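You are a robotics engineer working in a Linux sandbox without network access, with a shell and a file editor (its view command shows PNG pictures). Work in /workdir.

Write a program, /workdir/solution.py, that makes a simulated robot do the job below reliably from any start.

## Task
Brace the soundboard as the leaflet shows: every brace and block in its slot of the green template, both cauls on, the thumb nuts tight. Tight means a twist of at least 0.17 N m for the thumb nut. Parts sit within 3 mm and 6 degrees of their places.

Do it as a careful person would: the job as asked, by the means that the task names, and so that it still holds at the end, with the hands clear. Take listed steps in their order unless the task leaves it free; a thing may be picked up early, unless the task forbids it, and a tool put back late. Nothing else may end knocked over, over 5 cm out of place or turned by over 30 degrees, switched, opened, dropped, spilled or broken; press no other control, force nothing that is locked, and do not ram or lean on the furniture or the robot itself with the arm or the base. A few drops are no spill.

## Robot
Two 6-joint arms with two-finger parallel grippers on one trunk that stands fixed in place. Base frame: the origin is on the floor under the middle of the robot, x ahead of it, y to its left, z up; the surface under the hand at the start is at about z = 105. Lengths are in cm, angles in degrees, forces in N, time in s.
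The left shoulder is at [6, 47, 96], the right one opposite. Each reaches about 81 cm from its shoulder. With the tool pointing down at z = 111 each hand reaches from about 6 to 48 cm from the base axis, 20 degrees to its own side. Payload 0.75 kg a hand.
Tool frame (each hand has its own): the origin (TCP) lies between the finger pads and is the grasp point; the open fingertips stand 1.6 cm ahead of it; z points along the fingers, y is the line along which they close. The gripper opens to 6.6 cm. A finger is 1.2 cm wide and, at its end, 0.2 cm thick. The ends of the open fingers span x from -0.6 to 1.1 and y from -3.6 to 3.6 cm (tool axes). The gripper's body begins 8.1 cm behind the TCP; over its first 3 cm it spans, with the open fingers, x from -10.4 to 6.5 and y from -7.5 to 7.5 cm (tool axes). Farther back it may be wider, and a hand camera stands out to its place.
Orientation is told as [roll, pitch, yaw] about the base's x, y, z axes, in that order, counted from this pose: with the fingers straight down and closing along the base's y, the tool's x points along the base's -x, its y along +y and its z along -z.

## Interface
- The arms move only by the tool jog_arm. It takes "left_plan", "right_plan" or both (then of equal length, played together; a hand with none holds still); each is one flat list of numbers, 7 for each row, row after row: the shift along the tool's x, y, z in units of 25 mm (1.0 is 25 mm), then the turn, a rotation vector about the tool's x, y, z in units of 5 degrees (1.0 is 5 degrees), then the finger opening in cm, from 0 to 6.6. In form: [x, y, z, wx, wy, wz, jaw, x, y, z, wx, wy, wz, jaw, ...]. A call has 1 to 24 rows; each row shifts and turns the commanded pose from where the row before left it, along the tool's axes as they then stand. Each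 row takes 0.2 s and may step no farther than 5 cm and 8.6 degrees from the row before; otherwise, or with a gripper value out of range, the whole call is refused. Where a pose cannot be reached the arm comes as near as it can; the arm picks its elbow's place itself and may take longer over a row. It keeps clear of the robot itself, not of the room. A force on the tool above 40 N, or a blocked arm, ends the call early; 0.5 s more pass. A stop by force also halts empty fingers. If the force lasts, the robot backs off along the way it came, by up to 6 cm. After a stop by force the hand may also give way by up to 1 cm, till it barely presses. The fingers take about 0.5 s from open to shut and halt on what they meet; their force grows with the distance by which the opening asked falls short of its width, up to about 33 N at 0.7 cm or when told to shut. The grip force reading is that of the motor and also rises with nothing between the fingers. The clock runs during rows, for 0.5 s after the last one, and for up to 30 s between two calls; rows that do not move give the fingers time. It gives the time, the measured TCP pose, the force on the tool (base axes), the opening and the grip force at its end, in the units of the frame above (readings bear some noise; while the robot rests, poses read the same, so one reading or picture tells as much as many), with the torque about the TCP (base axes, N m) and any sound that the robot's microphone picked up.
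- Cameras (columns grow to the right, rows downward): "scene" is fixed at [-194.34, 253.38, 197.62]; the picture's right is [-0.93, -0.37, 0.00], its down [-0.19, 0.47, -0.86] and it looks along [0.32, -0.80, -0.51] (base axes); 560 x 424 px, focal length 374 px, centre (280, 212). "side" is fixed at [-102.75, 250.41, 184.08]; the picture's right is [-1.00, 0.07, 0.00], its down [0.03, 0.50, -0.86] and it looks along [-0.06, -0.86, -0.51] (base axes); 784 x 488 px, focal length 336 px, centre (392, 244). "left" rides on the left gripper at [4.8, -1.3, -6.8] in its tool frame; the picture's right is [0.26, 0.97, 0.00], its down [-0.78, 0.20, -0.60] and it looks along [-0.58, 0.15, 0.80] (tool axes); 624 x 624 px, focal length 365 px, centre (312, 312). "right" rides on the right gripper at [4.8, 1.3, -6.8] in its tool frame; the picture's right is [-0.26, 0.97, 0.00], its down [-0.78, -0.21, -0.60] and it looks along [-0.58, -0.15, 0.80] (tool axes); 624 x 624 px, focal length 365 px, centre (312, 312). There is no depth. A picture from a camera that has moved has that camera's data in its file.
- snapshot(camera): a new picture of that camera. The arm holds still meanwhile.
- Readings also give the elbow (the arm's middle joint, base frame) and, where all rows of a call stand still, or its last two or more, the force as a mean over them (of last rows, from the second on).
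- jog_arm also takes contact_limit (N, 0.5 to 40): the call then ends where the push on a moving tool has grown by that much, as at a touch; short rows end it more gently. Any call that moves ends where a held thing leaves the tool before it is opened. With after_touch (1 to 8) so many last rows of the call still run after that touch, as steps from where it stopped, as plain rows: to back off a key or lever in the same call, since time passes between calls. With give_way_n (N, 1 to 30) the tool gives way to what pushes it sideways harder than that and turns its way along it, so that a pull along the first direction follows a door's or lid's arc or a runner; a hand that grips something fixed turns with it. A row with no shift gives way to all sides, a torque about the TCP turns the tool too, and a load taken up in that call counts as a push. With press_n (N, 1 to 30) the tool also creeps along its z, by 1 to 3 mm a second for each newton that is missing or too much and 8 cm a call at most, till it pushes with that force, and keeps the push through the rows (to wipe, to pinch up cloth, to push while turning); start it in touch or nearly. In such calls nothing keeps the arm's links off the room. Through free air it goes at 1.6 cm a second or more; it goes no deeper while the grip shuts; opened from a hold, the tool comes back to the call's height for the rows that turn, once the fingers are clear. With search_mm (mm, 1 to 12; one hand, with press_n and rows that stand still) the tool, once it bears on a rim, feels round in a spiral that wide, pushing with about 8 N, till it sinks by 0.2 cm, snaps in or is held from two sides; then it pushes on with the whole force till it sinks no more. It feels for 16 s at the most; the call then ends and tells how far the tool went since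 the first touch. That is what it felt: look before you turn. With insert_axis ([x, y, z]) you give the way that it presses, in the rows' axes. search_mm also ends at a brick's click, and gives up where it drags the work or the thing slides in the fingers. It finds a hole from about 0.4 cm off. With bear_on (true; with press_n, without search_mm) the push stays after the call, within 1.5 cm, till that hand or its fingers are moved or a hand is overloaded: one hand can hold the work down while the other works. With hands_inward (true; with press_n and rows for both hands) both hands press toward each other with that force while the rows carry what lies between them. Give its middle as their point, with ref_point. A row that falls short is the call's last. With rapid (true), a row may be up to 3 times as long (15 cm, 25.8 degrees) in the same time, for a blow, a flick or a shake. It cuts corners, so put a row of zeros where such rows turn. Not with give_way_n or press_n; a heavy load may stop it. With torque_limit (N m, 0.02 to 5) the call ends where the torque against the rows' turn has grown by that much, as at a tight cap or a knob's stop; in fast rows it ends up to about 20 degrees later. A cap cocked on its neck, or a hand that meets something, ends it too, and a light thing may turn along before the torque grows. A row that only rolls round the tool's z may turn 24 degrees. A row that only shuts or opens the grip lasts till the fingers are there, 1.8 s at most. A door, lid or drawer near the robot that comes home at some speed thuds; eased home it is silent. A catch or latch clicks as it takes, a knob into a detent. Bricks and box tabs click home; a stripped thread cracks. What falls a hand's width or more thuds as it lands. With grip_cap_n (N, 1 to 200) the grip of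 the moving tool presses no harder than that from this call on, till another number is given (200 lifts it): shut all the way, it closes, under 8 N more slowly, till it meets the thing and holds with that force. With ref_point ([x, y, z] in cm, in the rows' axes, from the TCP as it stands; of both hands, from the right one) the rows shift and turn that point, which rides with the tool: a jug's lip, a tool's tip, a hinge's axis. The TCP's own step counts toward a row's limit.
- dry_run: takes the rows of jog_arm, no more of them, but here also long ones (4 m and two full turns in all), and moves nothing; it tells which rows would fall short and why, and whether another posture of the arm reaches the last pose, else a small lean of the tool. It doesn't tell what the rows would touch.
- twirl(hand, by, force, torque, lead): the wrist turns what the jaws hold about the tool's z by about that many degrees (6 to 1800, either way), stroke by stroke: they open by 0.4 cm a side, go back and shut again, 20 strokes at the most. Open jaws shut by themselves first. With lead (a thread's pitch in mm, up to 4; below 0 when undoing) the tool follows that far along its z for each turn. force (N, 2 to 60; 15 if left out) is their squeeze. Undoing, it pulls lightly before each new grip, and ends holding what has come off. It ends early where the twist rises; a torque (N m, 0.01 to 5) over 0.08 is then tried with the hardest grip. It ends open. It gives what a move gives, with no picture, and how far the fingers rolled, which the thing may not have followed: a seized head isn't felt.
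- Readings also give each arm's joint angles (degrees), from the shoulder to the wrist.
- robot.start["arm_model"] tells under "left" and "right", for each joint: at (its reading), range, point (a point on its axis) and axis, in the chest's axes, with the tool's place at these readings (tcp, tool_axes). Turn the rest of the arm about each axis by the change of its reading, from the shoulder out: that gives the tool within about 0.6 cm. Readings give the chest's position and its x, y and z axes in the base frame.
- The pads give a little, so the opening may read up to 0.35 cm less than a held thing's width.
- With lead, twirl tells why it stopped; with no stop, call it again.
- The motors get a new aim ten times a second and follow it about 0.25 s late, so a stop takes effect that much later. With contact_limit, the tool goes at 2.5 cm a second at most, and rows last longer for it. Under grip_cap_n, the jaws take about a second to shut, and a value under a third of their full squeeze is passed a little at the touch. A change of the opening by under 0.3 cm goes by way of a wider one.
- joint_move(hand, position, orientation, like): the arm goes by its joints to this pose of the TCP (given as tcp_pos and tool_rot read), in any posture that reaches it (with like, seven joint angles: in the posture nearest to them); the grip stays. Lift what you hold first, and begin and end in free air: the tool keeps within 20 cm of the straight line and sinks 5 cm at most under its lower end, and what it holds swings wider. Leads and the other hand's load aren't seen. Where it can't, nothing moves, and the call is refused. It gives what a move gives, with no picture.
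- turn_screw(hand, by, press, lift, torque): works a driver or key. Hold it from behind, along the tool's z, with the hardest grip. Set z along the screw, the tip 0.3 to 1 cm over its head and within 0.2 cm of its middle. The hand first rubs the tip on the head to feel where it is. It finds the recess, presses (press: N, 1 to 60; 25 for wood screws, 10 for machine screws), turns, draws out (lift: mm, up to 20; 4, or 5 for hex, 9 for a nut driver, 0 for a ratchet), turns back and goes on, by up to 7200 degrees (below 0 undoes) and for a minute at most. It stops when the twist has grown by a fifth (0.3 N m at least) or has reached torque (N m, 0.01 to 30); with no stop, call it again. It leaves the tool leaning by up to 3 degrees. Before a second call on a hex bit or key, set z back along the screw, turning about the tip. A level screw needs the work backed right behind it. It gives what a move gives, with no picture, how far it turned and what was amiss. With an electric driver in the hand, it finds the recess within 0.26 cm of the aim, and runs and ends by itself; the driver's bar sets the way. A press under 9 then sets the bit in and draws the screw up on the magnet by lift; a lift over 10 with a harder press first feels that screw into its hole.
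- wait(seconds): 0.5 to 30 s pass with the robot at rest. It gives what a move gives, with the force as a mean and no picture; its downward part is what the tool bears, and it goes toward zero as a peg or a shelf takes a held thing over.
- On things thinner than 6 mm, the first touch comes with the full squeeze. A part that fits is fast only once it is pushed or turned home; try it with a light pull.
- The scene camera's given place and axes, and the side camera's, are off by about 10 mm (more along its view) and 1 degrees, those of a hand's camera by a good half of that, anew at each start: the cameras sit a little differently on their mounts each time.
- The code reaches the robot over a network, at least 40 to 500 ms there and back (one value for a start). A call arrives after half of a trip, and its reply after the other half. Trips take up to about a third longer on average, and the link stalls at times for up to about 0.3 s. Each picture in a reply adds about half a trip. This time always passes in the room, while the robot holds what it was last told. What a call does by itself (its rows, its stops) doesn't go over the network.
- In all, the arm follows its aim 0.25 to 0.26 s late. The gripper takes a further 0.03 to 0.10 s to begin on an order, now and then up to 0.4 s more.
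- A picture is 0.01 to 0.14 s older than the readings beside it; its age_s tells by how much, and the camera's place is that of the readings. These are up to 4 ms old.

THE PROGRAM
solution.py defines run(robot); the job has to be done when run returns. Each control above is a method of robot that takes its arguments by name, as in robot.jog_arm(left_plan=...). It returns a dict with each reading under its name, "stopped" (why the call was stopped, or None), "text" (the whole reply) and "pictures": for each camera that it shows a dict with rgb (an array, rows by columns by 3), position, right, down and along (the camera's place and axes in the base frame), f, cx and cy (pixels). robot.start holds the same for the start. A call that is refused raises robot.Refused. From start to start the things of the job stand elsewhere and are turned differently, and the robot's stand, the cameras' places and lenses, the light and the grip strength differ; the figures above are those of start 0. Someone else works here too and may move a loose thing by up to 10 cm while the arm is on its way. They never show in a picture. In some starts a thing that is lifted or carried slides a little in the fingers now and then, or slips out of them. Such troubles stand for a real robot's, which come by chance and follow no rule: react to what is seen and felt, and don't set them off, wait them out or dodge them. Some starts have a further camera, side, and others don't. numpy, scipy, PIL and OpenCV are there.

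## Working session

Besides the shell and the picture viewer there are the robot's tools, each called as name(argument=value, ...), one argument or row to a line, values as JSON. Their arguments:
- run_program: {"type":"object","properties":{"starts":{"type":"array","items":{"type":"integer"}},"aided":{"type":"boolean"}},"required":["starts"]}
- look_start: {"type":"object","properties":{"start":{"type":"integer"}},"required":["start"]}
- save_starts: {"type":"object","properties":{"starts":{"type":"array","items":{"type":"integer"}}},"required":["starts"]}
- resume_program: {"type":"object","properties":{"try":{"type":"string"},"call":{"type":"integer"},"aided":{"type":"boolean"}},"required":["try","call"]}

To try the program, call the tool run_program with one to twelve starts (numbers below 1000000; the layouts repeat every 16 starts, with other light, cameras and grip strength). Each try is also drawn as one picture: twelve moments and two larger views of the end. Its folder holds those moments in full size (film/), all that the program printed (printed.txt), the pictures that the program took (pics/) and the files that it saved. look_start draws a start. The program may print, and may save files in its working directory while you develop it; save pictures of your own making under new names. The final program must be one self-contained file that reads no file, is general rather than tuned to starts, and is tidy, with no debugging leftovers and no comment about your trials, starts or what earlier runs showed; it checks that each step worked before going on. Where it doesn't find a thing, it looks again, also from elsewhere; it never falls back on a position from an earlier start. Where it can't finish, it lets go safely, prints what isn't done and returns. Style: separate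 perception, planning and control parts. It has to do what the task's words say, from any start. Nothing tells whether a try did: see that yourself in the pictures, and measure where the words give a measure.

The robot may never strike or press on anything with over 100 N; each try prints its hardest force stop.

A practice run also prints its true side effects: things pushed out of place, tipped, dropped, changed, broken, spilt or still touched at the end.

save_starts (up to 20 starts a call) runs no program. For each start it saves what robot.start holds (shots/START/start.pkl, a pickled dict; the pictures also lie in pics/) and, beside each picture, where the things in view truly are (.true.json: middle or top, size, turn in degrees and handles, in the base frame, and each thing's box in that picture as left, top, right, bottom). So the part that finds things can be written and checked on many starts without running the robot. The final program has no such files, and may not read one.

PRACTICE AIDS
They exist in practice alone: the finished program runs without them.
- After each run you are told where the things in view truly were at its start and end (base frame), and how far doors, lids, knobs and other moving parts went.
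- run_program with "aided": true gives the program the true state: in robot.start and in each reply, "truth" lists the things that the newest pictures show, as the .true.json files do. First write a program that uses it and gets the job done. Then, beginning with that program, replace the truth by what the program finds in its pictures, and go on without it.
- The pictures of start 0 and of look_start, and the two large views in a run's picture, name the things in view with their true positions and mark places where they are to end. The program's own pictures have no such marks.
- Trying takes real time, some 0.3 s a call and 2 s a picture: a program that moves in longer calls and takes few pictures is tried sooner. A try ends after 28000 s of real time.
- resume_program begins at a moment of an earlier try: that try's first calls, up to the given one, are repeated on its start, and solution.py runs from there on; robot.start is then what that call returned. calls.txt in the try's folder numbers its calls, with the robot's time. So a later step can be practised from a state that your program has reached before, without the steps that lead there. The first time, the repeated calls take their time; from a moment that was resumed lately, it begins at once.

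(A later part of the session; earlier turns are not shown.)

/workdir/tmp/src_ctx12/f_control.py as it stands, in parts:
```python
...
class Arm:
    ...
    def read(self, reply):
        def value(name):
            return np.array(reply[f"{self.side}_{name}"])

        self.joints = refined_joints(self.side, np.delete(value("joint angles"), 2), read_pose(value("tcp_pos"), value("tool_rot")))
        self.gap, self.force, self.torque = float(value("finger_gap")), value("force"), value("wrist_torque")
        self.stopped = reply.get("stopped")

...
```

run_program(
  starts=[131,132,133,134,135,136,137,138,139,140,145,161],
)

```text
start 131: the program ran to its end; ended at 1860 s after 1053 calls; force stops 0; side effects: none; picture: runs/042_start131/film.png
truly, at the start (base frame, cm): lower cross brace middle [48.0, 20.3, 80.8], turned -3.0 degrees; upper cross brace middle [47.4, 24.8, 80.8], turned -1.0 degrees; long tone bar middle [62.3, 39.7, 80.6], turned 174.0 degrees; short tone bar middle [72.4, 29.3, 80.6], turned -57.0 degrees; shoulder bar middle [48.7, 40.1, 80.8], turned -90.0 degrees; finger brace middle [41.6, 29.9, 80.6], turned -161.0 degrees; short brace middle [40.5, 37.7, 80.6], turned -155.0 degrees; short brace middle [42.7, -52.8, 80.6], turned -12.0 degrees; finger brace middle [33.6, 40.9, 80.6], turned -36.0 degrees; short brace middle [31.4, 20.6, 80.6], turned 88.0 degrees; short brace middle [72.1, -36.7, 80.6], turned -44.0 degrees; neck block middle [32.5, -47.1, 83.0], turned 73.0 degrees; tail block middle [65.4, -49.1, 83.2], turned 148.0 degrees; walnut caul middle [51.3, -36.5, 80.7], turned 2.0 degrees; walnut caul middle [49.5, -40.8, 80.7], turned 0.0 degrees; thumb nut middle [42.2, -56.9, 80.7], turned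 122.0 degrees
truly, at the end (base frame, cm): lower cross brace middle [44.4, -6.7, 83.1], turned -46.0 degrees; upper cross brace middle [48.2, -7.4, 83.1], turned -136.0 degrees; long tone bar middle [45.4, 1.8, 82.9], turned 158.0 degrees; short tone bar middle [49.0, 5.3, 82.9], turned -22.0 degrees; shoulder bar middle [46.4, -21.1, 83.1], turned 179.0 degrees; finger brace middle [52.9, -9.0, 82.9], turned -46.0 degrees; short brace middle [55.8, -4.8, 82.9], turned -46.0 degrees; short brace middle [37.5, -4.6, 82.9], turned 44.0 degrees; finger brace middle [40.3, -8.9, 82.9], turned -136.0 degrees; neck block middle [46.4, -25.2, 85.3], turned 89.0 degrees; tail block middle [46.9, 10.9, 85.5], turned -91.0 degrees; walnut caul middle [46.4, -21.2, 84.6], turned -1.0 degrees; walnut caul middle [46.5, -9.0, 84.6], turned -1.0 degrees; thumb nut middle [60.3, -21.3, 86.0], turned 88.0 degrees; thumb nut middle [32.7, -21.0, 86.0], turned -34.0 degrees
Setback: the shoulder bar didn't go into its place
Setback: stopped in row 3 (right hand): the held thing left the tool; the commanded pose is now the measured one
The soundboard is braced.
end 1860.0 19 4

start 132: the program ran to its end; ended at 3913 s after 2563 calls; force stops 0; side effects: none; picture: runs/042_start132/film.png
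truly, at the start (base frame, cm): lower cross brace middle [48.2, 33.2, 80.8], turned 1.0 degrees; upper cross brace middle [52.3, 38.0, 80.8], turned 5.0 degrees; long tone bar middle [35.1, 52.2, 80.6], turned -85.0 degrees; short tone bar middle [46.8, 57.6, 80.6], turned 102.0 degrees; shoulder bar middle [43.5, 42.5, 80.8], turned 0.0 degrees; finger brace middle [78.9, 38.5, 80.6], turned -30.0 degrees; short brace middle [63.0, -32.4, 80.6], turned 13.0 degrees; finger brace middle [41.3, 47.8, 80.6], turned -115.0 degrees; short brace middle [76.0, 53.3, 80.6], turned -94.0 degrees; neck block middle [43.3, -51.0, 83.0], turned 82.0 degrees; tail block middle [77.8, -19.6, 83.2], turned 11.0 degrees; walnut caul middle [49.3, -19.5, 80.7], turned 3.0 degrees; walnut caul middle [52.8, -26.4, 80.7], turned -4.0 degrees; thumb nut middle [37.8, -36.8, 80.7], turned 78.0 degrees; thumb nut middle [49.2, -44.9, 80.7], turned 126.0 degrees; bracing board middle [50.0, 7.0, 83.3], turned -90.0 degrees
truly, at the end (base frame, cm): lower cross brace middle [42.0, 6.7, 83.1], turned -44.0 degrees; upper cross brace middle [45.9, 6.0, 83.1], turned -134.0 degrees; long tone bar middle [42.9, 15.2, 82.9], turned 159.0 degrees; short tone bar middle [46.5, 18.7, 82.9], turned -21.0 degrees; shoulder bar middle [44.5, -7.7, 83.1], turned 1.0 degrees; finger brace middle [38.0, 4.4, 82.9], turned -134.0 degrees; short brace middle [35.2, 8.6, 82.9], turned 46.0 degrees; neck block middle [44.5, -11.8, 85.3], turned -89.0 degrees; tail block middle [44.2, 24.3, 85.5], turned 91.0 degrees; walnut caul middle [44.4, -7.9, 84.6], turned 1.0 degrees; walnut caul middle [44.3, 4.3, 84.6], turned 1.0 degrees; thumb nut middle [30.6, 4.3, 86.0], turned 56.0 degrees; bracing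 board middle [44.3, 5.9, 83.3], turned -89.0 degrees
Setback: the short brace has shifted in the fingers
FATAL clock
end 3912.8 19 3

start 133: the program ran to its end; ended at 1860 s after 1032 calls; force stops 0; side effects: none; picture: runs/042_start133/film.png
truly, at the start (base frame, cm): lower cross brace middle [49.2, 36.2, 80.8], turned 1.0 degrees; upper cross brace middle [52.8, 32.7, 80.8], turned 0.0 degrees; long tone bar middle [52.5, 50.0, 80.6], turned 170.0 degrees; short tone bar middle [65.4, 42.9, 80.6], turned 93.0 degrees; shoulder bar middle [45.7, 42.3, 80.8], turned 3.0 degrees; finger brace middle [67.6, 54.1, 80.6], turned -109.0 degrees; short brace middle [38.5, 49.2, 80.6], turned -89.0 degrees; short brace middle [44.7, -33.0, 80.6], turned 115.0 degrees; finger brace middle [34.4, 52.4, 80.6], turned -120.0 degrees; short brace middle [60.4, 44.1, 80.6], turned -68.0 degrees; short brace middle [63.4, -38.3, 80.6], turned -31.0 degrees; neck block middle [33.8, -44.9, 83.0], turned 83.0 degrees; tail block middle [55.2, -37.3, 83.2], turned 65.0 degrees; walnut caul middle [54.6, -20.6, 80.7], turned -1.0 degrees; walnut caul middle [60.0, -26.9, 80.7], turned -2.0 degrees; thumb nut middle [67.3, -32.0, 80.7], turned 168.0 degrees
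truly, at the end (base frame, cm): lower cross brace middle [44.4, 7.4, 83.1], turned -46.0 degrees; upper cross brace middle [48.3, 6.6, 83.1], turned -136.0 degrees; long tone bar middle [45.5, 15.8, 82.9], turned 158.0 degrees; short tone bar middle [49.1, 19.3, 82.9], turned 158.0 degrees; shoulder bar middle [46.4, -7.1, 83.1], turned -1.0 degrees; finger brace middle [40.3, 5.2, 82.9], turned 44.0 degrees; short brace middle [37.6, 9.5, 82.9], turned 44.0 degrees; short brace middle [41.5, -3.8, 82.9], turned -91.0 degrees; finger brace middle [53.0, 4.9, 82.9], turned 134.0 degrees; short brace middle [55.9, 9.1, 82.9], turned -46.0 degrees; short brace middle [51.5, -4.1, 82.9], turned 89.0 degrees; neck block middle [46.3, -11.2, 85.3], turned 89.0 degrees; tail block middle [47.1, 24.8, 85.5], turned 89.0 degrees; walnut caul middle [46.4, -7.2, 84.6], turned -1.0 degrees; walnut caul middle [46.6, 4.9, 84.6], turned -1.0 degrees; thumb nut middle [60.5, 4.7, 86.0], turned 176.0 degrees
Setback: the caul isn't where it was
The soundboard is braced.
end 1859.6 19 4

start 134: the program ran to its end; ended at 2095 s after 1143 calls; force stops 0; side effects: none; picture: runs/042_start134/film.png
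truly, at the start (base frame, cm): lower cross brace middle [65.9, 34.0, 80.8], turned 172.0 degrees; upper cross brace middle [53.3, 39.4, 80.8], turned -1.0 degrees; long tone bar middle [53.8, 51.3, 80.6], turned -14.0 degrees; short tone bar middle [78.7, 44.9, 80.6], turned -123.0 degrees; shoulder bar middle [48.4, 43.5, 80.8], turned 3.0 degrees; short brace middle [69.9, 54.5, 80.6], turned -135.0 degrees; short brace middle [54.0, -49.0, 80.6], turned 161.0 degrees; finger brace middle [47.2, 58.6, 80.6], turned 146.0 degrees; short brace middle [37.7, 55.3, 80.6], turned -40.0 degrees; short brace middle [51.7, -42.2, 80.6], turned 133.0 degrees; neck block middle [38.1, -39.2, 83.0], turned 155.0 degrees; tail block middle [73.6, -48.1, 83.2], turned -161.0 degrees; walnut caul middle [54.2, -19.2, 80.7], turned -2.0 degrees; walnut caul middle [55.2, -24.3, 80.7], turned 1.0 degrees; thumb nut middle [49.5, -33.1, 80.7], turned 28.0 degrees; thumb nut middle [37.5, -28.6, 80.7], turned -177.0 degrees
truly, at the end (base frame, cm): lower cross brace middle [49.1, 7.8, 83.1], turned -43.0 degrees; upper cross brace middle [53.0, 7.2, 83.1], turned -133.0 degrees; long tone bar middle [49.7, 16.3, 82.9], turned -19.0 degrees; short tone bar middle [53.2, 19.9, 82.9], turned 161.0 degrees; shoulder bar middle [51.9, -6.6, 83.1], turned 2.0 degrees; finger brace middle [57.8, 5.7, 82.9], turned -43.0 degrees; short brace middle [42.2, 9.5, 82.9], turned -133.0 degrees; short brace middle [56.8, -3.3, 82.9], turned -88.0 degrees; finger brace middle [45.1, 5.4, 82.9], turned 47.0 degrees; short brace middle [60.5, 10.1, 82.9], turned -43.0 degrees; short brace middle [46.8, -3.6, 82.9], turned -88.0 degrees; neck block middle [52.0, -10.6, 85.3], turned 92.0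 degrees; tail block middle [50.8, 25.4, 85.5], turned -88.0 degrees; walnut caul middle [51.9, -6.7, 84.6], turned 2.0 degrees; walnut caul middle [51.4, 5.5, 84.6], turned 2.0 degrees; thumb nut middle [38.1, -7.1, 86.0], turned -16.0 degrees
Setback: stopped in row 9 (right hand): the held thing left the tool; the commanded pose is now the measured one
The soundboard is braced.
end 2095.3 19 4

start 135: the program ran to its end; ended at 2708 s after 1671 calls; force stops 0; side effects: none; picture: runs/042_start135/film.png
truly, at the start (base frame, cm): lower cross brace middle [55.6, 28.8, 80.8], turned 1.0 degrees; upper cross brace middle [72.3, 49.9, 80.8], turned -14.0 degrees; long tone bar middle [46.0, 46.0, 80.6], turned 54.0 degrees; short tone bar middle [44.4, 34.0, 80.6], turned -6.0 degrees; shoulder bar middle [48.5, 37.5, 80.8], turned 0.0 degrees; finger brace middle [75.5, 41.5, 80.6], turned 174.0 degrees; short brace middle [65.4, 33.1, 80.6], turned 22.0 degrees; short brace middle [42.2, 56.2, 80.6], turned 23.0 degrees; neck block middle [73.6, -27.2, 83.0], turned -148.0 degrees; tail block middle [35.6, -32.2, 83.2], turned 166.0 degrees; walnut caul middle [52.2, -24.3, 80.7], turned -1.0 degrees; walnut caul middle [54.4, -35.4, 80.7], turned 3.0 degrees; thumb nut middle [46.2, -43.0, 80.7], turned -21.0 degrees; thumb nut middle [53.2, -42.4, 80.7], turned -78.0 degrees; bracing board middle [55.0, 2.0, 83.3], turned -90.0 degrees
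truly, at the end (base frame, cm): lower cross brace middle [49.5, 3.2, 83.1], turned -46.0 degrees; upper cross brace middle [53.4, 2.4, 83.1], turned -136.0 degrees; long tone bar middle [50.5, 11.7, 82.9], turned -22.0 degrees; short tone bar middle [54.1, 15.2, 82.9], turned -22.0 degrees; shoulder bar middle [51.6, -11.3, 83.1], turned 179.0 degrees; finger brace middle [45.4, 0.9, 82.9], turned 44.0 degrees; short brace middle [61.0, 5.0, 82.9], turned -46.0 degrees; short brace middle [46.7, -8.1, 82.9], turned 89.0 degrees; finger brace middle [58.1, 0.8, 82.9], turned -46.0 degrees; short brace middle [42.6, 5.2, 82.9], turned -136.0 degrees; short brace middle [56.6, -8.2, 82.9], turned -91.0 degrees; neck block middle [51.5, -15.3, 85.3], turned -91.0 degrees; tail block middle [52.0, 20.7, 85.5], turned -91.0 degrees; walnut caul middle [51.5, -11.2, 84.6], turned -1.0 degrees; walnut caul middle [51.7, 1.0, 84.6], turned -1.0 degrees; thumb nut middle [38.0, 1.1, 86.0], turned -12.0 degrees
Setback: the thumb nut isn't where it was
The soundboard is braced.
end 2707.8 19 4

start 136: the program ran to its end; ended at 2435 s after 1547 calls; force stops 0; side effects: none; picture: runs/042_start136/film.png
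truly, at the start (base frame, cm): lower cross brace middle [53.7, 33.2, 80.8], turned 6.0 degrees; upper cross brace middle [66.5, 57.6, 80.8], turned 166.0 degrees; long tone bar middle [38.5, 60.5, 80.6], turned 44.0 degrees; short tone bar middle [50.1, 49.0, 80.6], turned -11.0 degrees; shoulder bar middle [46.0, 44.7, 80.8], turned -3.0 degrees; finger brace middle [33.6, 47.6, 80.6], turned -74.0 degrees; short brace middle [63.8, 42.4, 80.6], turned -61.0 degrees; short brace middle [69.0, -36.4, 80.6], turned -160.0 degrees; finger brace middle [52.4, 41.2, 80.6], turned -2.0 degrees; short brace middle [75.0, 37.5, 80.6], turned -84.0 degrees; short brace middle [77.6, -34.8, 80.6], turned 161.0 degrees; neck block middle [51.2, -35.2, 83.0], turned -99.0 degrees; tail block middle [35.4, -30.4, 83.2], turned 50.0 degrees; walnut caul middle [50.0, -18.6, 80.7], turned -1.0 degrees; walnut caul middle [61.3, -26.0, 80.7], turned 10.0 degrees; thumb nut middle [30.5, -19.7, 80.7], turned 75.0 degrees
truly, at the end (base frame, cm): lower cross brace middle [44.7, 7.9, 83.1], turned -45.0 degrees; upper cross brace middle [48.5, 7.2, 83.1], turned -135.0 degrees; long tone bar middle [45.5, 16.4, 82.9], turned -21.0 degrees; short tone bar middle [49.1, 19.9, 82.9], turned -21.0 degrees; shoulder bar middle [46.8, -6.6, 83.1], turned 0.0 degrees; finger brace middle [40.6, 5.6, 82.9], turned -135.0 degrees; short brace middle [56.1, 9.9, 82.9], turned -45.0 degrees; short brace middle [37.8, 9.9, 82.9], turned -135.0 degrees; finger brace middle [53.3, 5.6, 82.9], turned -45.0 degrees; short brace middle [41.9, -3.3, 82.9], turned -90.0 degrees; short brace middle [51.9, -3.4, 82.9], turned -90.0 degrees; neck block middle [46.9, -10.6, 85.3], turned -90.0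 degrees; tail block middle [47.0, 25.5, 85.5], turned -90.0 degrees; walnut caul middle [47.0, -6.5, 84.6], turned 180.0 degrees; walnut caul middle [46.9, 5.5, 84.6], turned 0.0 degrees; thumb nut middle [33.1, -6.5, 86.0], turned 38.0 degrees
Setback: the short brace didn't go into its place
The soundboard is braced.
end 2434.6 19 4

start 137: the program ran to its end; ended at 3915 s after 3533 calls; force stops 0; side effects: none; picture: runs/042_start137/film.png
truly, at the start (base frame, cm): lower cross brace middle [48.7, 33.9, 80.8], turned 0.0 degrees; upper cross brace middle [56.0, 58.0, 80.8], turned -29.0 degrees; long tone bar middle [40.1, 46.1, 80.6], turned -1.0 degrees; short tone bar middle [41.0, 57.0, 80.6], turned -90.0 degrees; shoulder bar middle [46.9, 41.9, 80.8], turned -8.0 degrees; finger brace middle [64.1, 38.4, 80.6], turned 163.0 degrees; short brace middle [64.5, 47.7, 80.6], turned -78.0 degrees; short brace middle [39.8, -41.8, 80.6], turned -13.0 degrees; finger brace middle [34.2, 50.9, 80.6], turned -162.0 degrees; short brace middle [70.3, 45.1, 80.6], turned 58.0 degrees; short brace middle [58.8, -48.1, 80.6], turned -151.0 degrees; neck block middle [40.0, -35.6, 83.0], turned -94.0 degrees; tail block middle [56.7, -34.2, 83.2], turned 152.0 degrees; walnut caul middle [48.2, -20.4, 80.7], turned -3.0 degrees; walnut caul middle [44.6, -26.5, 80.7], turned 5.0 degrees; thumb nut middle [34.4, -40.8, 80.7], turned 177.0 degrees
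truly, at the end (base frame, cm): lower cross brace middle [41.8, 5.4, 83.1], turned -42.0 degrees; upper cross brace middle [45.7, 4.8, 83.1], turned -132.0 degrees; long tone bar middle [42.4, 13.8, 82.9], turned -18.0 degrees; short tone bar middle [45.8, 17.5, 82.9], turned 162.0 degrees; shoulder bar middle [44.7, -9.0, 83.1], turned 3.0 degrees; finger brace middle [37.9, 2.9, 82.9], turned 48.0 degrees; short brace middle [53.2, 7.8, 82.9], turned -42.0 degrees; short brace middle [34.8, 6.9, 82.9], turned 48.0 degrees; finger brace middle [50.5, 3.4, 82.9], turned 138.0 degrees; short brace middle [39.6, -6.0, 82.9], turned -87.0 degrees; short brace middle [49.6, -5.6, 82.9], turned 93.0 degrees; neck block middle [44.9, -13.1, 85.3], turned -87.0 degrees; tail block middle [43.3, 23.0, 85.5], turned -87.0 degrees; walnut caul middle [44.1, 3.0, 84.6], turned 3.0 degrees; walnut caul middle [44.7, -9.1, 84.6], turned 3.0 degrees; thumb nut middle [30.4, 2.5, 86.0], turned 158.0 degrees
FATAL clock
end 3915.1 19 2

start 138: the program ran to its end; ended at 3915 s after 3037 calls; force stops 0; side effects: none; picture: runs/042_start138/film.png
truly, at the start (base frame, cm): lower cross brace middle [49.5, 27.6, 80.8], turned -3.0 degrees; upper cross brace middle [51.9, 34.2, 80.8], turned 2.0 degrees; long tone bar middle [47.8, 44.5, 80.6], turned -3.0 degrees; short tone bar middle [71.8, 43.8, 80.6], turned 95.0 degrees; shoulder bar middle [43.6, 37.7, 80.8], turned -1.0 degrees; finger brace middle [65.6, 45.2, 80.6], turned 40.0 degrees; short brace middle [30.6, 29.3, 80.6], turned 54.0 degrees; short brace middle [50.2, -40.2, 80.6], turned -176.0 degrees; finger brace middle [34.1, 45.2, 80.6], turned 1.0 degrees; short brace middle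 [66.4, 28.8, 80.6], turned -108.0 degrees; short brace middle [73.6, -30.0, 80.6], turned 80.0 degrees; neck block middle [41.5, -41.8, 83.0], turned -122.0 degrees; tail block middle [62.5, -43.3, 83.2], turned -138.0 degrees; walnut caul middle [50.0, -23.4, 80.7], turned -1.0 degrees; walnut caul middle [51.1, -31.4, 80.7], turned -2.0 degrees; thumb nut middle [31.6, -24.4, 80.7], turned -90.0 degrees
truly, at the end (base frame, cm): lower cross brace middle [40.7, 3.1, 83.1], turned -43.0 degrees; upper cross brace middle [44.6, 2.5, 83.1], turned -133.0 degrees; long tone bar middle [41.4, 11.6, 82.9], turned -19.0 degrees; short tone bar middle [44.9, 15.2, 82.9], turned 161.0 degrees; shoulder bar middle [43.4, -11.3, 83.1], turned -178.0 degrees; finger brace middle [36.8, 0.7, 82.9], turned -133.0 degrees; short brace middle [52.1, 5.4, 82.9], turned 137.0 degrees; short brace middle [33.8, 4.8, 82.9], turned -133.0 degrees; finger brace middle [49.4, 1.1, 82.9], turned -43.0 degrees; short brace middle [48.3, -7.9, 82.9], turned -88.0 degrees; short brace middle [38.4, -8.2, 82.9], turned 92.0 degrees; neck block middle [43.5, -15.4, 85.3], turned -88.0 degrees; tail block middle [42.5, 20.7, 85.5], turned -88.0 degrees; walnut caul middle [43.5, -11.4, 84.6], turned 2.0 degrees; walnut caul middle [43.0, 0.9, 84.6], turned 2.0 degrees; thumb nut middle [29.3, 0.4, 86.0], turned 80.0 degrees
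Setback: the finger brace isn't where it was
Setback: the thumb nut isn't on its stud
Setback: stopped in row 1 (left hand): the held thing left the tool; the commanded pose is now the measured one
FATAL clock
end 3915.3 19 2

start 139: the program ran to its end; ended at 1939 s after 916 calls; force stops 0; side effects: none; picture: runs/042_start139/film.png
truly, at the start (base frame, cm): lower cross brace middle [50.1, 24.6, 80.8], turned 0.0 degrees; upper cross brace middle [46.4, 51.4, 80.8], turned 18.0 degrees; long tone bar middle [41.2, 35.9, 80.6], turned 3.0 degrees; short tone bar middle [63.5, 34.2, 80.6], turned 75.0 degrees; shoulder bar middle [41.1, 31.0, 80.8], turned -11.0 degrees; finger brace middle [70.1, 22.1, 80.6], turned 176.0 degrees; short brace middle [54.1, 29.0, 80.6], turned -30.0 degrees; short brace middle [51.3, -52.0, 80.6], turned -61.0 degrees; finger brace middle [40.6, 42.2, 80.6], turned -99.0 degrees; short brace middle [49.2, 42.3, 80.6], turned 103.0 degrees; short brace middle [50.7, -40.7, 80.6], turned 129.0 degrees; neck block middle [37.8, -45.6, 83.0], turned -18.0 degrees; tail block middle [36.9, -56.6, 83.2], turned -23.0 degrees; walnut caul middle [53.1, -29.6, 80.7], turned -1.0 degrees; walnut caul middle [48.0, -34.7, 80.7], turned 0.0 degrees; thumb nut middle [45.2, -40.8, 80.7], turned -120.0 degrees
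truly, at the end (base frame, cm): lower cross brace middle [45.8, -2.0, 83.1], turned -45.0 degrees; upper cross brace middle [49.7, -2.7, 83.1], turned -135.0 degrees; long tone bar middle [46.7, 6.5, 82.9], turned -21.0 degrees; short tone bar middle [50.2, 10.0, 82.9], turned -21.0 degrees; shoulder bar middle [48.2, -16.5, 83.1], turned -180.0 degrees; finger brace middle [41.8, -4.3, 82.9], turned 45.0 degrees; short brace middle [57.3, 0.0, 82.9], turned -45.0 degrees; short brace middle [38.9, -0.2, 82.9], turned 45.0 degrees; finger brace middle [54.5, -4.2, 82.9], turned -45.0 degrees; short brace middle [43.2, -13.2, 82.9], turned 90.0 degrees; short brace middle [53.2, -13.3, 82.9], turned -90.0 degrees; neck block middle [48.3, -20.5, 85.3], turned -90.0 degrees; tail block middle [48.0, 15.5, 85.5], turned 90.0 degrees; walnut caul middle [48.3, -16.5, 84.6], turned 0.0 degrees; walnut caul middle [48.1, -4.4, 84.6], turned 0.0 degrees; thumb nut middle [34.5, -16.6, 86.0], turned -102.0 degrees
Setback: the short tone bar isn't where it was
The soundboard is braced.
end 1938.9 19 4

start 140: the program ran to its end; ended at 2518 s after 1607 calls; force stops 0; side effects: none; picture: runs/042_start140/film.png
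truly, at the start (base frame, cm): lower cross brace middle [53.3, 25.0, 80.8], turned 4.0 degrees; upper cross brace middle [52.4, 30.5, 80.8], turned -3.0 degrees; long tone bar middle [48.9, 49.7, 80.6], turned -108.0 degrees; shoulder bar middle [46.9, 34.8, 80.8], turned -179.0 degrees; short brace middle [57.8, -57.5, 80.6], turned -53.0 degrees; finger brace middle [71.7, 30.7, 80.6], turned -15.0 degrees; neck block middle [34.3, -57.1, 83.0], turned -129.0 degrees; tail block middle [73.3, -39.4, 83.2], turned -26.0 degrees; walnut caul middle [50.3, -29.2, 80.7], turned 0.0 degrees; walnut caul middle [47.1, -34.0, 80.7], turned 3.0 degrees; thumb nut middle [46.7, -39.6, 80.7], turned -90.0 degrees; thumb nut middle [56.4, -45.1, 80.7], turned -49.0 degrees; thumb nut middle [73.1, -29.1, 80.7], turned -58.0 degrees; thumb nut middle [30.8, -44.4, 80.7], turned -24.0 degrees; bracing board middle [50.0, -3.0, 83.3], turned -90.0 degrees
truly, at the end (base frame, cm): lower cross brace middle [44.7, -2.0, 83.1], turned -46.0 degrees; upper cross brace middle [48.5, -2.8, 83.1], turned -136.0 degrees; long tone bar middle [45.7, 6.4, 82.9], turned 158.0 degrees; short tone bar middle [49.3, 9.9, 82.9], turned -22.0 degrees; shoulder bar middle [46.7, -16.6, 83.1], turned 179.0 degrees; finger brace middle [40.6, -4.3, 82.9], turned 44.0 degrees; short brace middle [56.2, -0.3, 82.9], turned 134.0 degrees; short brace middle [51.8, -13.4, 82.9], turned 89.0 degrees; finger brace middle [53.3, -4.5, 82.9], turned -46.0 degrees; short brace middle [41.8, -13.3, 82.9], turned 89.0 degrees; short brace middle [37.8, 0.0, 82.9], turned 44.0 degrees; neck block middle [46.7, -20.6, 85.3], turned -91.0 degrees; tail block middle [47.2, 15.5, 85.5], turned 89.0 degrees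; walnut caul middle [46.7, -16.4, 84.6], turned -1.0 degrees; walnut caul middle [46.9, -4.4, 84.6], turned -1.0 degrees; thumb nut middle [33.0, -16.4, 86.0], turned -151.0 degrees
Setback: stopped in row 3 (right hand): the held thing left the tool; the commanded pose is now the measured one
The soundboard is braced.
end 2517.7 19 4

start 145: the program ran to its end; ended at 1293 s after 881 calls; force stops 1, the hardest at 40 N; side effects: none; picture: runs/042_start145/film.png
truly, at the start (base frame, cm): lower cross brace middle [45.7, 27.1, 80.8], turned 87.0 degrees; upper cross brace middle [73.7, 35.7, 80.8], turned -6.0 degrees; long tone bar middle [79.4, 56.4, 80.6], turned -169.0 degrees; short tone bar middle [75.0, 43.7, 80.6], turned 21.0 degrees; shoulder bar middle [56.6, 45.1, 80.8], turned 10.0 degrees; short brace middle [50.5, -46.9, 80.6], turned -62.0 degrees; finger brace middle [51.9, 49.4, 80.6], turned -4.0 degrees; short brace middle [61.5, 51.5, 80.6], turned -69.0 degrees; short brace middle [62.9, -29.5, 80.6], turned -16.0 degrees; neck block middle [62.5, -43.0, 83.0], turned 109.0 degrees; tail block middle [52.7, -34.9, 83.2], turned -85.0 degrees; walnut caul middle [65.6, -19.4, 80.7], turned 0.0 degrees; walnut caul middle [64.1, -24.8, 80.7], turned 4.0 degrees; thumb nut middle [75.7, -41.5, 80.7], turned 153.0 degrees; thumb nut middle [61.3, -36.7, 80.7], turned -109.0 degrees; thumb nut middle [57.1, -30.1, 80.7], turned -11.0 degrees
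truly, at the end (base frame, cm): lower cross brace middle [57.3, 1.6, 83.1], turned -37.0 degrees; upper cross brace middle [61.3, 1.4, 83.1], turned -127.0 degrees; long tone bar middle [57.1, 10.1, 82.9], turned 167.0 degrees; short tone bar middle [60.1, 14.1, 82.9], turned -13.0 degrees; shoulder bar middle [61.5, -12.5, 83.1], turned 8.0 degrees; finger brace middle [66.1, 0.5, 82.9], turned 143.0 degrees; short brace middle [68.4, 5.1, 82.9], turned -37.0 degrees; short brace middle [50.5, -46.9, 80.6], turned -62.0 degrees; finger brace middle [53.6, -1.2, 82.9], turned -127.0 degrees; short brace middle [50.3, 2.6, 82.9], turned -127.0 degrees; short brace middle [62.9, -29.5, 80.6], turned -16.0 degrees; neck block middle [62.5, -43.0, 83.0], turned 109.0 degrees; tail block middle [52.7, -34.9, 83.2], turned -85.0 degrees; walnut caul middle [76.8, -47.9, 80.7], turned -180.0 degrees; walnut caul middle [61.4, -12.7, 84.6], turned 8.0 degrees; thumb nut middle [75.7, -41.5, 80.7], turned 153.0 degrees
Setback: the caul has caught on something
Setback: the caul can't be brought to its place
Setback: the caul can't be brought to its place
Setback: the caul can't be brought to its place
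Setback: the short brace can't be brought to its place
Setback: the short brace can't be brought to its place
Setback: the short brace can't be brought to its place
Setback: the short brace can't be brought to its place
Setback: the short brace can't be brought to its place
Setback: the short brace can't be brought to its place
Setback: the caul can't be brought to its place
Setback: the caul can't be brought to its place
Setback: the caul can't be brought to its place
Setback: the short brace can't be brought to its place
Setback: the short brace can't be brought to its place
FATAL too many setbacks
end 1293.0 10 0

start 161: the program ran to its end; ended at 3437 s after 2161 calls; force stops 2, the hardest at 40 N; side effects: none; picture: runs/042_start161/film.png
truly, at the start (base frame, cm): lower cross brace middle [45.7, 27.1, 80.8], turned 87.0 degrees; upper cross brace middle [73.7, 35.7, 80.8], turned -6.0 degrees; short tone bar middle [74.9, 43.8, 80.6], turned 21.0 degrees; shoulder bar middle [56.6, 45.2, 80.8], turned 10.0 degrees; finger brace middle [51.8, 49.4, 80.6], turned -4.0 degrees; short brace middle [61.5, 51.5, 80.6], turned -69.0 degrees; neck block middle [62.5, -43.0, 83.0], turned 109.0 degrees; tail block middle [52.8, -34.8, 83.2], turned -85.0 degrees; walnut caul middle [65.6, -19.4, 80.7], turned 0.0 degrees; walnut caul middle [64.1, -24.7, 80.7], turned 4.0 degrees; thumb nut middle [75.7, -41.5, 80.7], turned 153.0 degrees; bracing board middle [65.0, 7.0, 83.3], turned -90.0 degrees
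truly, at the end (base frame, cm): lower cross brace middle [60.3, 7.9, 83.1], turned -42.0 degrees; upper cross brace middle [64.2, 7.4, 83.1], turned -132.0 degrees; long tone bar middle [60.8, 16.4, 82.9], turned 162.0 degrees; short tone bar middle [64.1, 20.1, 82.9], turned -18.0 degrees; shoulder bar middle [63.5, -6.4, 83.1], turned 3.0 degrees; finger brace middle [69.0, 6.1, 82.9], turned 138.0 degrees; short brace middle [71.6, 10.5, 82.9], turned 138.0 degrees; short brace middle [58.3, -3.5, 82.9], turned 93.0 degrees; finger brace middle [56.4, 5.4, 82.9], turned -132.0 degrees; short brace middle [53.3, 9.5, 82.9], turned 48.0 degrees; short brace middle [68.3, -2.9, 82.9], turned -87.0 degrees; neck block middle [63.7, -10.5, 85.3], turned 93.0 degrees; tail block middle [61.6, 25.6, 85.5], turned 93.0 degrees; walnut caul middle [63.4, -6.4, 84.6], turned 4.0 degrees; walnut caul middle [62.6, 5.8, 84.6], turned -177.0 degrees; thumb nut middle [76.5, 6.5, 86.0], turned -89.0 degrees
The soundboard is braced.
end 3437.5 19 4
```

```bash
cd /workdir; for s in 137 138 132; do echo == $s; grep -E "proof|screw" runs/042_start$s/notes.txt | awk 'NR<=7 || NR%40==0' | cut -c1-90 | head -12; done; for s in 131 132 133 134 135 136 137 138 139 140 161; do python - $s <<'E'
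import sys,re
N=open('/workdir/runs/042_start%s/notes.txt'%sys.argv[1]).read()
print(sys.argv[1],' '.join('%s:%d/%s'%(b[:2],b.count('proof'),(re.findall(r'stroke (\d+)',b) or [0])[-1]) for b in N.split(' screw ')[1:])[:150])
E
done
```

```text
== 137
 screw 15 left 280 lean 0 t 850.5
   proof 0.13 0.22 0.25 0.24 0.22 0.16 0.10 0.08 0.08 0.17 0.28 0.33
   proof 0.06 0.11 0.20 0.29 0.27 0.16 0.16 0.12 0.01 0.09 0.24 0.25
   proof 0.03 0.08 0.17 0.21 0.23 0.19 0.18 0.10 0.09 0.09 0.22 0.32
   proof 0.07 0.01 0.14 0.25 0.26 0.22 0.15 0.08 0.04 0.08 0.18 0.32
   proof 0.05 0.02 0.09 0.22 0.29 0.25 0.19 0.11 0.13 0.17 0.20 0.31
   proof 0.02 0.11 0.04 0.16 0.27 0.19 0.18 0.12 0.07 0.04 0.06 0.22
 screw 17 right 280 lean 0 t 1623.1
   proof 0.18 0.10 0.17 0.00 0.10 0.12 0.27 0.22 0.13 0.19 0.19 0.21
   proof 0.20 0.20 0.14 0.12 0.08 0.12 0.21 0.32 0.22 0.20 0.15 0.09
== 138
 screw 15 left 280 lean 0 t 1031.0
   proof 0.12 0.07 0.08 0.16 0.29 0.29 0.24 0.27 0.21 0.13 0.07 0.12
   proof 0.22 0.13 0.13 0.07 0.19 0.24 0.28 0.26 0.25 0.20 0.14 0.05
   proof 0.20 0.13 0.15 0.13 0.13 0.20 0.29 0.21 0.22 0.18 0.16 0.07
   proof 0.23 0.18 0.15 0.15 0.13 0.21 0.28 0.28 0.25 0.23 0.12 0.12
 screw 15 left 280 lean 0 t 1243.4
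   proof 0.25 0.22 0.17 0.18 0.13 0.19 0.25 0.27 0.26 0.23 0.20 0.08
   proof 0.18 0.21 0.25 0.17 0.15 0.13 0.10 0.16 0.33 0.26 0.22 0.19
   proof 0.20 0.30 0.24 0.26 0.19 0.15 0.14 0.19 0.29 0.27 0.26 0.20
   proof 0.15 0.33 0.28 0.19 0.11 0.09 0.01 0.15 0.22 0.25 0.21 0.26
== 132
 screw 15 left 280 lean 0 t 1193.0
   proof 0.00 0.12 0.22 0.32 0.22 0.23 0.26 0.13 0.09 0.06 0.17 0.23
   proof 0.04 0.06 0.11 0.15 0.24 0.24 0.23 0.22 0.07 0.12 0.09 0.23
   proof 0.14 0.09 0.01 0.13 0.15 0.31 0.16 0.24 0.18 0.05 0.09 0.14
   proof 0.09 0.20 0.07 0.16 0.26 0.29 0.22 0.23 0.21 0.07 0.14 0.16
   proof 0.23 0.15 0.09 0.10 0.19 0.27 0.20 0.17 0.13 0.11 0.12 0.11
   proof 0.13 0.06 0.17 0.07 0.12 0.19 0.24 0.26 0.14 0.17 0.10 0.09
   proof 0.21 0.21 0.22 0.18 0.11 0.06 0.11 0.17 0.25 0.20 0.13 0.13
   proof 0.11 0.20 0.28 0.19 0.16 0.15 0.10 0.09 0.14 0.25 0.23 0.27
131 15:1/2455 17:1/2248 16:1/2214 18:1/2211 15:1/2497 17:1/2291
132 15:6/2501 15:9/2945 15:10/3422 17:5/2468 17:12/3043 17:2/3127 16:1/2231 18:1/2289 15:12/3997 15:17/4780 15:11/5285
133 15:1/2279 17:1/2238 16:1/2203 18:2/2260 15:1/2284 17:1/2267
134 15:1/2236 17:1/2262 16:1/2217 18:1/2160 15:1/2265 17:1/2284
135 15:1/2249 17:1/2262 16:1/2198 18:1/2271 15:15/2933 17:8/2635 16:1/2229 18:1/2301
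136 15:1/2239 17:2/2295 16:1/2174 18:2/2233 15:2/2326 17:14/2947 17:7/3269 16:1/2232 18:1/2239
137 15:8/2623 15:9/3085 15:9/3536 15:9/3979 17:9/2650 17:12/3270 17:11/3808 17:12/4387 16:1/2231 18:1/2329 15:9/4419 15:9/4857 15:9/5293 15:9/5723 17:11/4
138 15:4/2569 15:4/2755 17:6/2558 17:12/3125 17:12/3695 17:12/4268 16:0/850 16:1/2105 18:3/2293 15:13/3371 15:16/4117 15:16/4869 15:5/5099 17:7/4604
139 15:1/2241 17:1/2200 16:1/2192 18:1/2181 15:1/2251 17:1/2217
140 15:6/2474 15:5/2707 17:7/2582 17:6/2866 16:2/2230 18:1/2188 15:1/2754 17:4/3058 18:3/2315 17:1/3100
161 15:1/2201 17:1/2232 16:1/2207 18:1/2244 15:2/2279 17:1/2238 16:1/2210
```

```bash
cd /workdir; grep -E "slide|berth [0-9]+ \[|SETBACK|STOP|carry caul|hold |confirm" runs/042_start145/notes.txt | sed -n '/berth 9/,$p' | cut -c1-130 | head -26; grep -h "slide" runs/042_start161/notes.txt | sed -E 's/.*slide ([^ ]+ [^ ]+) [^ ]+ (.).*(yaw [^ ]+).*/\1 \2 \3/' | tr '\n' ';'
```

```text
 berth 9 [59.43  1.03  0.  ]
 carry caul 57.97 6.35 80.70 l(u-2 l25) t 959.5
  hold [0.02 -0.02 0.02 0.03 -0.05 -0.09 | 0.91] [-0.13 -0.02 0.01 0.03 -0.01 -0.07 | 0.94]
  confirm 0.19 TRUE None
 carry caul 65.95 -19.60 80.70 r(u2 l20)>r(u3 l45) t 998.4
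  hold [0.13 -0.01 0.11 0.14 0.05 -0.26 | 0.94] [0.57 -0.01 0.13 0.30 0.30 -0.25 | 0.97]
 carry caul 46.75 -17.91 80.70 r(u3 l45) t 1024.0
  hold [-0.07 0.02 0.06 0.51 0.03 -0.19 | 0.90] [0.01 0.02 0.06 0.58 0.03 -0.20 | 0.95]
 slide -1.42 -9.76 0.00 left 0.00 -14.20 83.92 (u-4 l15) yaw -8.3 t 1048.1
 slide 0.22 -9.84 0.00 left -0.00 -14.20 83.92 (u0 l45) yaw -0.4 t 1081.0
 slide -1.20 -3.00 0.00 left -0.00 -14.20 83.92 (u-6 l40) yaw 3.7 t 1122.5
 slide -0.70 -3.00 0.00 left -0.00 -14.20 83.92 (u-8 l55) yaw 4.8 t 1147.7
 slide -0.67 -7.31 0.00 right -0.00 -14.20 83.92 (u-8 l45) yaw 6.6 t 1177.0
 slide 0.38 -7.01 0.00 right -0.00 -14.20 83.92 (u0 l45) yaw 10.2 t 1210.6
 slide -1.60 -0.60 0.00 right 0.00 -14.20 83.92 (u-3 l30) yaw 9.8 t 1240.7
 slide -0.88 -0.49 0.00 right 0.00 -14.20 83.92 (u-3 l25) yaw 8.3 t 1254.7
SETBACK Setback("the caul can't be brought to its place") 1270.4 
SETBACK Setback("the caul can't be brought to its place") 1272.0 
SETBACK Setback("the caul can't be brought to its place") 1273.6 
SETBACK Setback("the short brace can't be brought to its place") 1275.2 
SETBACK Setback("the short brace can't be brought to its place") 1277.1 
SETBACK Setback("the short brace can't be brought to its place") 1278.9 
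SETBACK Setback("the short brace can't be brought to its place") 1280.8 
SETBACK Setback("the short brace can't be brought to its place") 1282.7 
SETBACK Setback("the short brace can't be brought to its place") 1284.6 
SETBACK Setback("the caul can't be brought to its place") 1286.5 
-5.60 0.04 l yaw -0.2;1.10 4.50 r yaw 0.4;-0.33 4.50 r yaw -0.8;-1.24 7.43 l yaw -3.6;-1.21 7.51 l yaw -8.1;-0.36 6.86 l yaw -10.4;-2.02 -1.52 l yaw -11.7;1.26 -10.01 l yaw -12.0;2.04 -7.33 l yaw -4.1;2.01 -10.99 l yaw -4.1;0.63 -4.50 l yaw 2.9;0.07 -8.38 r yaw 6.3;-1.17 0.14 r yaw 9.5;1.18 8.25 l yaw 8.6;1.18 10.82 l yaw 8.1;0.57 7.47 l yaw -2.3;0.72 7.46 l yaw -2.7;0.82 7.95 l yaw -2.2;-1.04 -0.41 l yaw -3.0;-0.55 3.03 l yaw -2.9;0.92 0.74 l yaw -2.7;2.17 -8.77 l yaw -2.5;2.00 -8.67 l yaw 2.5;-0.06 -8.62 l yaw 0.9;-1.43 -8.00 l yaw 2.1;-0.47 -1.29 r yaw 4.3;
```

```bash
cd /workdir; ls; ls src dev; grep -n "def prove_tight" -A70 src/h_hands.py
```

```text
dev
pics
runs
shots
solution.py
src
start0
tmp
dev:
__pycache__
_e.py
ba0.pkl
ba0.py
ba0.txt
build.py
core.py
e1.py
e2.py
ed.py
edit.sh
err0.py
err1.py
explib.py
fing0.py
geo1.py
geo2.py
kin.py
layouts.pkl
layouts.py
lint.py
logs.py
mo.pkl
mock.py
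mockall.sh
mockall2.sh
mont.py
notes.txt
off.py
ortho.py
plt.py
rv.py
seats.py
sol_cross.py
sol_full.py
sol_mix.py
sol_res.py
t_all.py
t_bn.py
t_bn2.py
t_board.py
t_bt.py
t_cal.py
t_dbg.py
t_drag.py
t_drops.py
t_ends.py
t_env.py
t_ev.py
t_fm.py
t_goal.py
t_hand.py
t_hold.py
t_hov.py
t_hz.py
t_k.py
t_l.py
t_l1.py
t_lag.py
t_lead.py
t_log.py
t_miss.py
t_n.py
t_nut.py
t_pl.py
t_plan.py
t_prof.py
t_r.py
t_s.py
t_shape.py
t_smoke.py
t_sp.py
t_spot.py
t_steady.py
t_stiff.py
t_str.py
t_stray.py
t_tilt.py
t_tip.py
t_tr.py
t_txt.py
t_why.py
t_x.py
t_y.py
t_z.py
taps.sh
x.py

src:
a_geometry.py
b_vision.py
c_parts.py
d_scene.py
e_planning.py
f_control.py
g_rig.py
h_hands.py
i_job.py
298:    def prove_tight(self, arm, nut, sweep):
299-        """Turns the gripped nut on in small steps. Tells whether the twist rose to that of a tight nut.
300-
301-        The reading includes the joints' friction. The nearer it is to that, the more steps it has to last.
302-        """
303-        twists = []
304-        for tool in turned_about(arm.tool, nut.centre, np.arange(4, min(sweep, 48) + 1, 4)):
305-            if not arm.follow([tool], in_touch=bool(twists)):
306-                raise Setback(arm.stopped)
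307-            twists.append(arm.torque[2])
308-            if any(sum(twist > level for twist in twists) >= steps for level, steps in ((TIGHT, 1), (FIRM, 2), (SNUG, 7))):
309-                say('   proof', f6(twists), 'ok')
310-                return True
311-        say('   proof', f6(twists))
312-        return False
313-
314-    def screw_down(self, nut):
315-        """Turns a nut that sits on its stud, stroke by stroke, till it is tight. Tells whether it is."""
316-        side, stroke = best_stroke(self.scene, nut.slot)
317-        if len(stroke) < 5:
318-            raise Setback("no room to turn the thumb nut")
319-        arm, seat = self.use(side), (self.scene.board @ PLACES[nut.slot][1])[:3, 3]
320-        stroke, middle, sweep = shifted(stroke, -seat), len(stroke) // 2, 5 * len(stroke) - 5
321-        nut.pose = self.scene.board @ nut_place(nut.slot, nut.turned)
322-        say(' screw', nut.slot, side, sweep, 'lean %.0f' % (180 - tilt_of(stroke[0])), 't', clock(self))
323-        self.travel(side, shifted(stroke[middle], nut.pose[:3, 3] + 2.5 * UP), NUT_OPENING)
324-        self.centre_on(side, nut)
325-        arm.follow([shifted(stroke[middle], nut.pose[:3, 3] + h * UP) for h in (1.6, 0.8, 0)])
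326-        free, nut.tight = nut.turned < NUT_TURN, False
327-        for count in range(1, int(1.6 * NUT_TURN / sweep) + 6):
328-            self.grip_nut(arm, shifted(stroke, nut.pose[:3, 3]))
329-            gripped, before = arm.tool, nut_place(nut.slot, nut.turned)
330-            if free:
331-                free = self.spin_nut(arm, nut, sweep)
332-            else:
333-                nut.tight = self.prove_tight(arm, nut, sweep)
334-                free = arm.torque[2] < 0.7 * SNUG
335-            nut.turned += (20 - yaw_of(arm.tool @ inverse(gripped))) % 360 - 20
336-            nut.pose = nut.pose @ inverse(before) @ nut_place(nut.slot, nut.turned)
337-            say('  stroke %.0f' % nut.turned, free, arm.torque[2], arm.gap, live(self, nut), board_truth(self))
338-            if nut.tight or not free or count % 5 == 0:
339-                arm.relax()
340-                arm.set_jaw(NUT_OPENING)
341-                arm.anchor()
342-                if nut.tight:
343-                    break
344-                self.scene.loosen_board(0.1, 0.3)
345-                self.centre_on(side, nut)
346-        arm.follow(straight(arm.tool, shifted(arm.tool, 3 * UP), 1.0), NUT_OPENING, jaw_first=True)
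347-        nut.pose = self.scene.board @ nut_place(nut.slot, NUT_TURN if nut.tight else nut.turned)
348-        self.scene.loosen_board(0.3, 1.0)
349-        self.sight_board_anew(side)
350-        return nut.tight
```

```bash
cd /workdir; grep -n "def fasten_all" -A50 src/*.py; grep -n "SNUG\|FIRM\|TIGHT" src/*.py; cat dev/edit.sh
```

```text
src/i_job.py:239:    def fasten_all(self):
src/i_job.py-240-        """Tightens the nuts, the near ones first. Tightening one end of a caul may slacken the other, which is tried again."""
src/i_job.py-241-        queue = sorted(NUT_PLACES, key=lambda n: PLACES[n][1][0, 3])
src/i_job.py-242-        for _ in range(10):
src/i_job.py-243-            number = queue.pop(0)
src/i_job.py-244-            before = self.scene.occupant(number).turned if self.scene.occupant(number) else 0
src/i_job.py-245-            if self.fasten(number) and self.scene.occupant(number).turned > before + 60:
src/i_job.py-246-                mate = next(n for n in NUT_PLACES if n != number and PLACES[n][1][1, 3] == PLACES[number][1][1, 3])
src/i_job.py-247-                queue += [mate] * (mate not in queue)
src/i_job.py-248-            dump(self, 'n%d' % _)
src/i_job.py-249-            if not queue:
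src/i_job.py-250-                break
src/i_job.py-251-
src/i_job.py-252-    def review(self, numbers):
src/i_job.py-253-        """Looks once more at parts that are in their places; those that have come out count as loose again."""
src/i_job.py-254-        parts = [p for p in map(self.scene.occupant, numbers) if p and p.kind is not LOWER_CROSS]
src/i_job.py-255-        for side in SIDES:
src/i_job.py-256-            own = [p for p in parts if self.nearer_side(p.centre) == side]
src/i_job.py-257-            view = own and self.look_at(side, np.vstack([p.solid.corners for p in own]), None, 26, 30)
src/i_job.py-258-            for part in own:
src/i_job.py-259-                if self.scene.misfit_in_place([view], part) > 0.22:
src/i_job.py-260-                    self.confirm(side, part)
src/i_job.py-261-        return True
src/i_job.py-262-
src/i_job.py-263-    def fill_all(self, numbers):
src/i_job.py-264-        """Fills places in their order, then checks them all. Tells whether all are filled."""
src/i_job.py-265-        for _ in range(3):
src/i_job.py-266-            for number in numbers:
src/i_job.py-267-                if not self.scene.occupant(number):
src/i_job.py-268-                    if not self.fill(number):
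src/i_job.py-269-                        return False
src/i_job.py-270-                    dump(self, 'p%d' % number)
src/i_job.py-271-            self.attempt(self.review, numbers)
src/i_job.py-272-            if all(map(self.scene.occupant, numbers)):
src/i_job.py-273-                return True
src/i_job.py-274-        return False
src/i_job.py-275-
src/i_job.py-276-    def take_stock(self):
src/i_job.py-277-        """Finds the board and all the parts."""
src/i_job.py-278-        views = self.find_board() if min(self.scene.counts[side, "board"] for side in SIDES) < 2 else []
src/i_job.py-279-        self.survey()
src/i_job.py-280-        for view in views:
src/i_job.py-281-            self.scene.locate(view)
src/i_job.py-282-            self.scene.learn_parts(view)
src/i_job.py-283-        self.complete_survey()
src/i_job.py-284-        return True
src/i_job.py-285-
src/i_job.py-286-    def brace(self):
src/i_job.py-287-        """Does the job, step by step."""
src/i_job.py-288-        if self.attempt(self.take_stock):
src/i_job.py-289-            dump(self, 'survey')
src/h_hands.py:16:SNUG, FIRM, TIGHT = 0.22, 0.32, 0.42     # twists as read, in N m: more than a free nut gives, enough, and ample
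src/h_hands.py:296:        return not arm.stopped and arm.torque[2] < SNUG
src/h_hands.py:308:            if any(sum(twist > level for twist in twists) >= steps for level, steps in ((TIGHT, 1), (FIRM, 2), (SNUG, 7))):
src/h_hands.py:334:                free = arm.torque[2] < 0.7 * SNUG
#!/bin/bash
# usage: dev/edit.sh <<'E' ... E   (python with rep/cut), then lint
cd /workdir/dev; (echo "from ed import *"; cat) > /workdir/dev/_e.py; python _e.py && python lint.py $1
```

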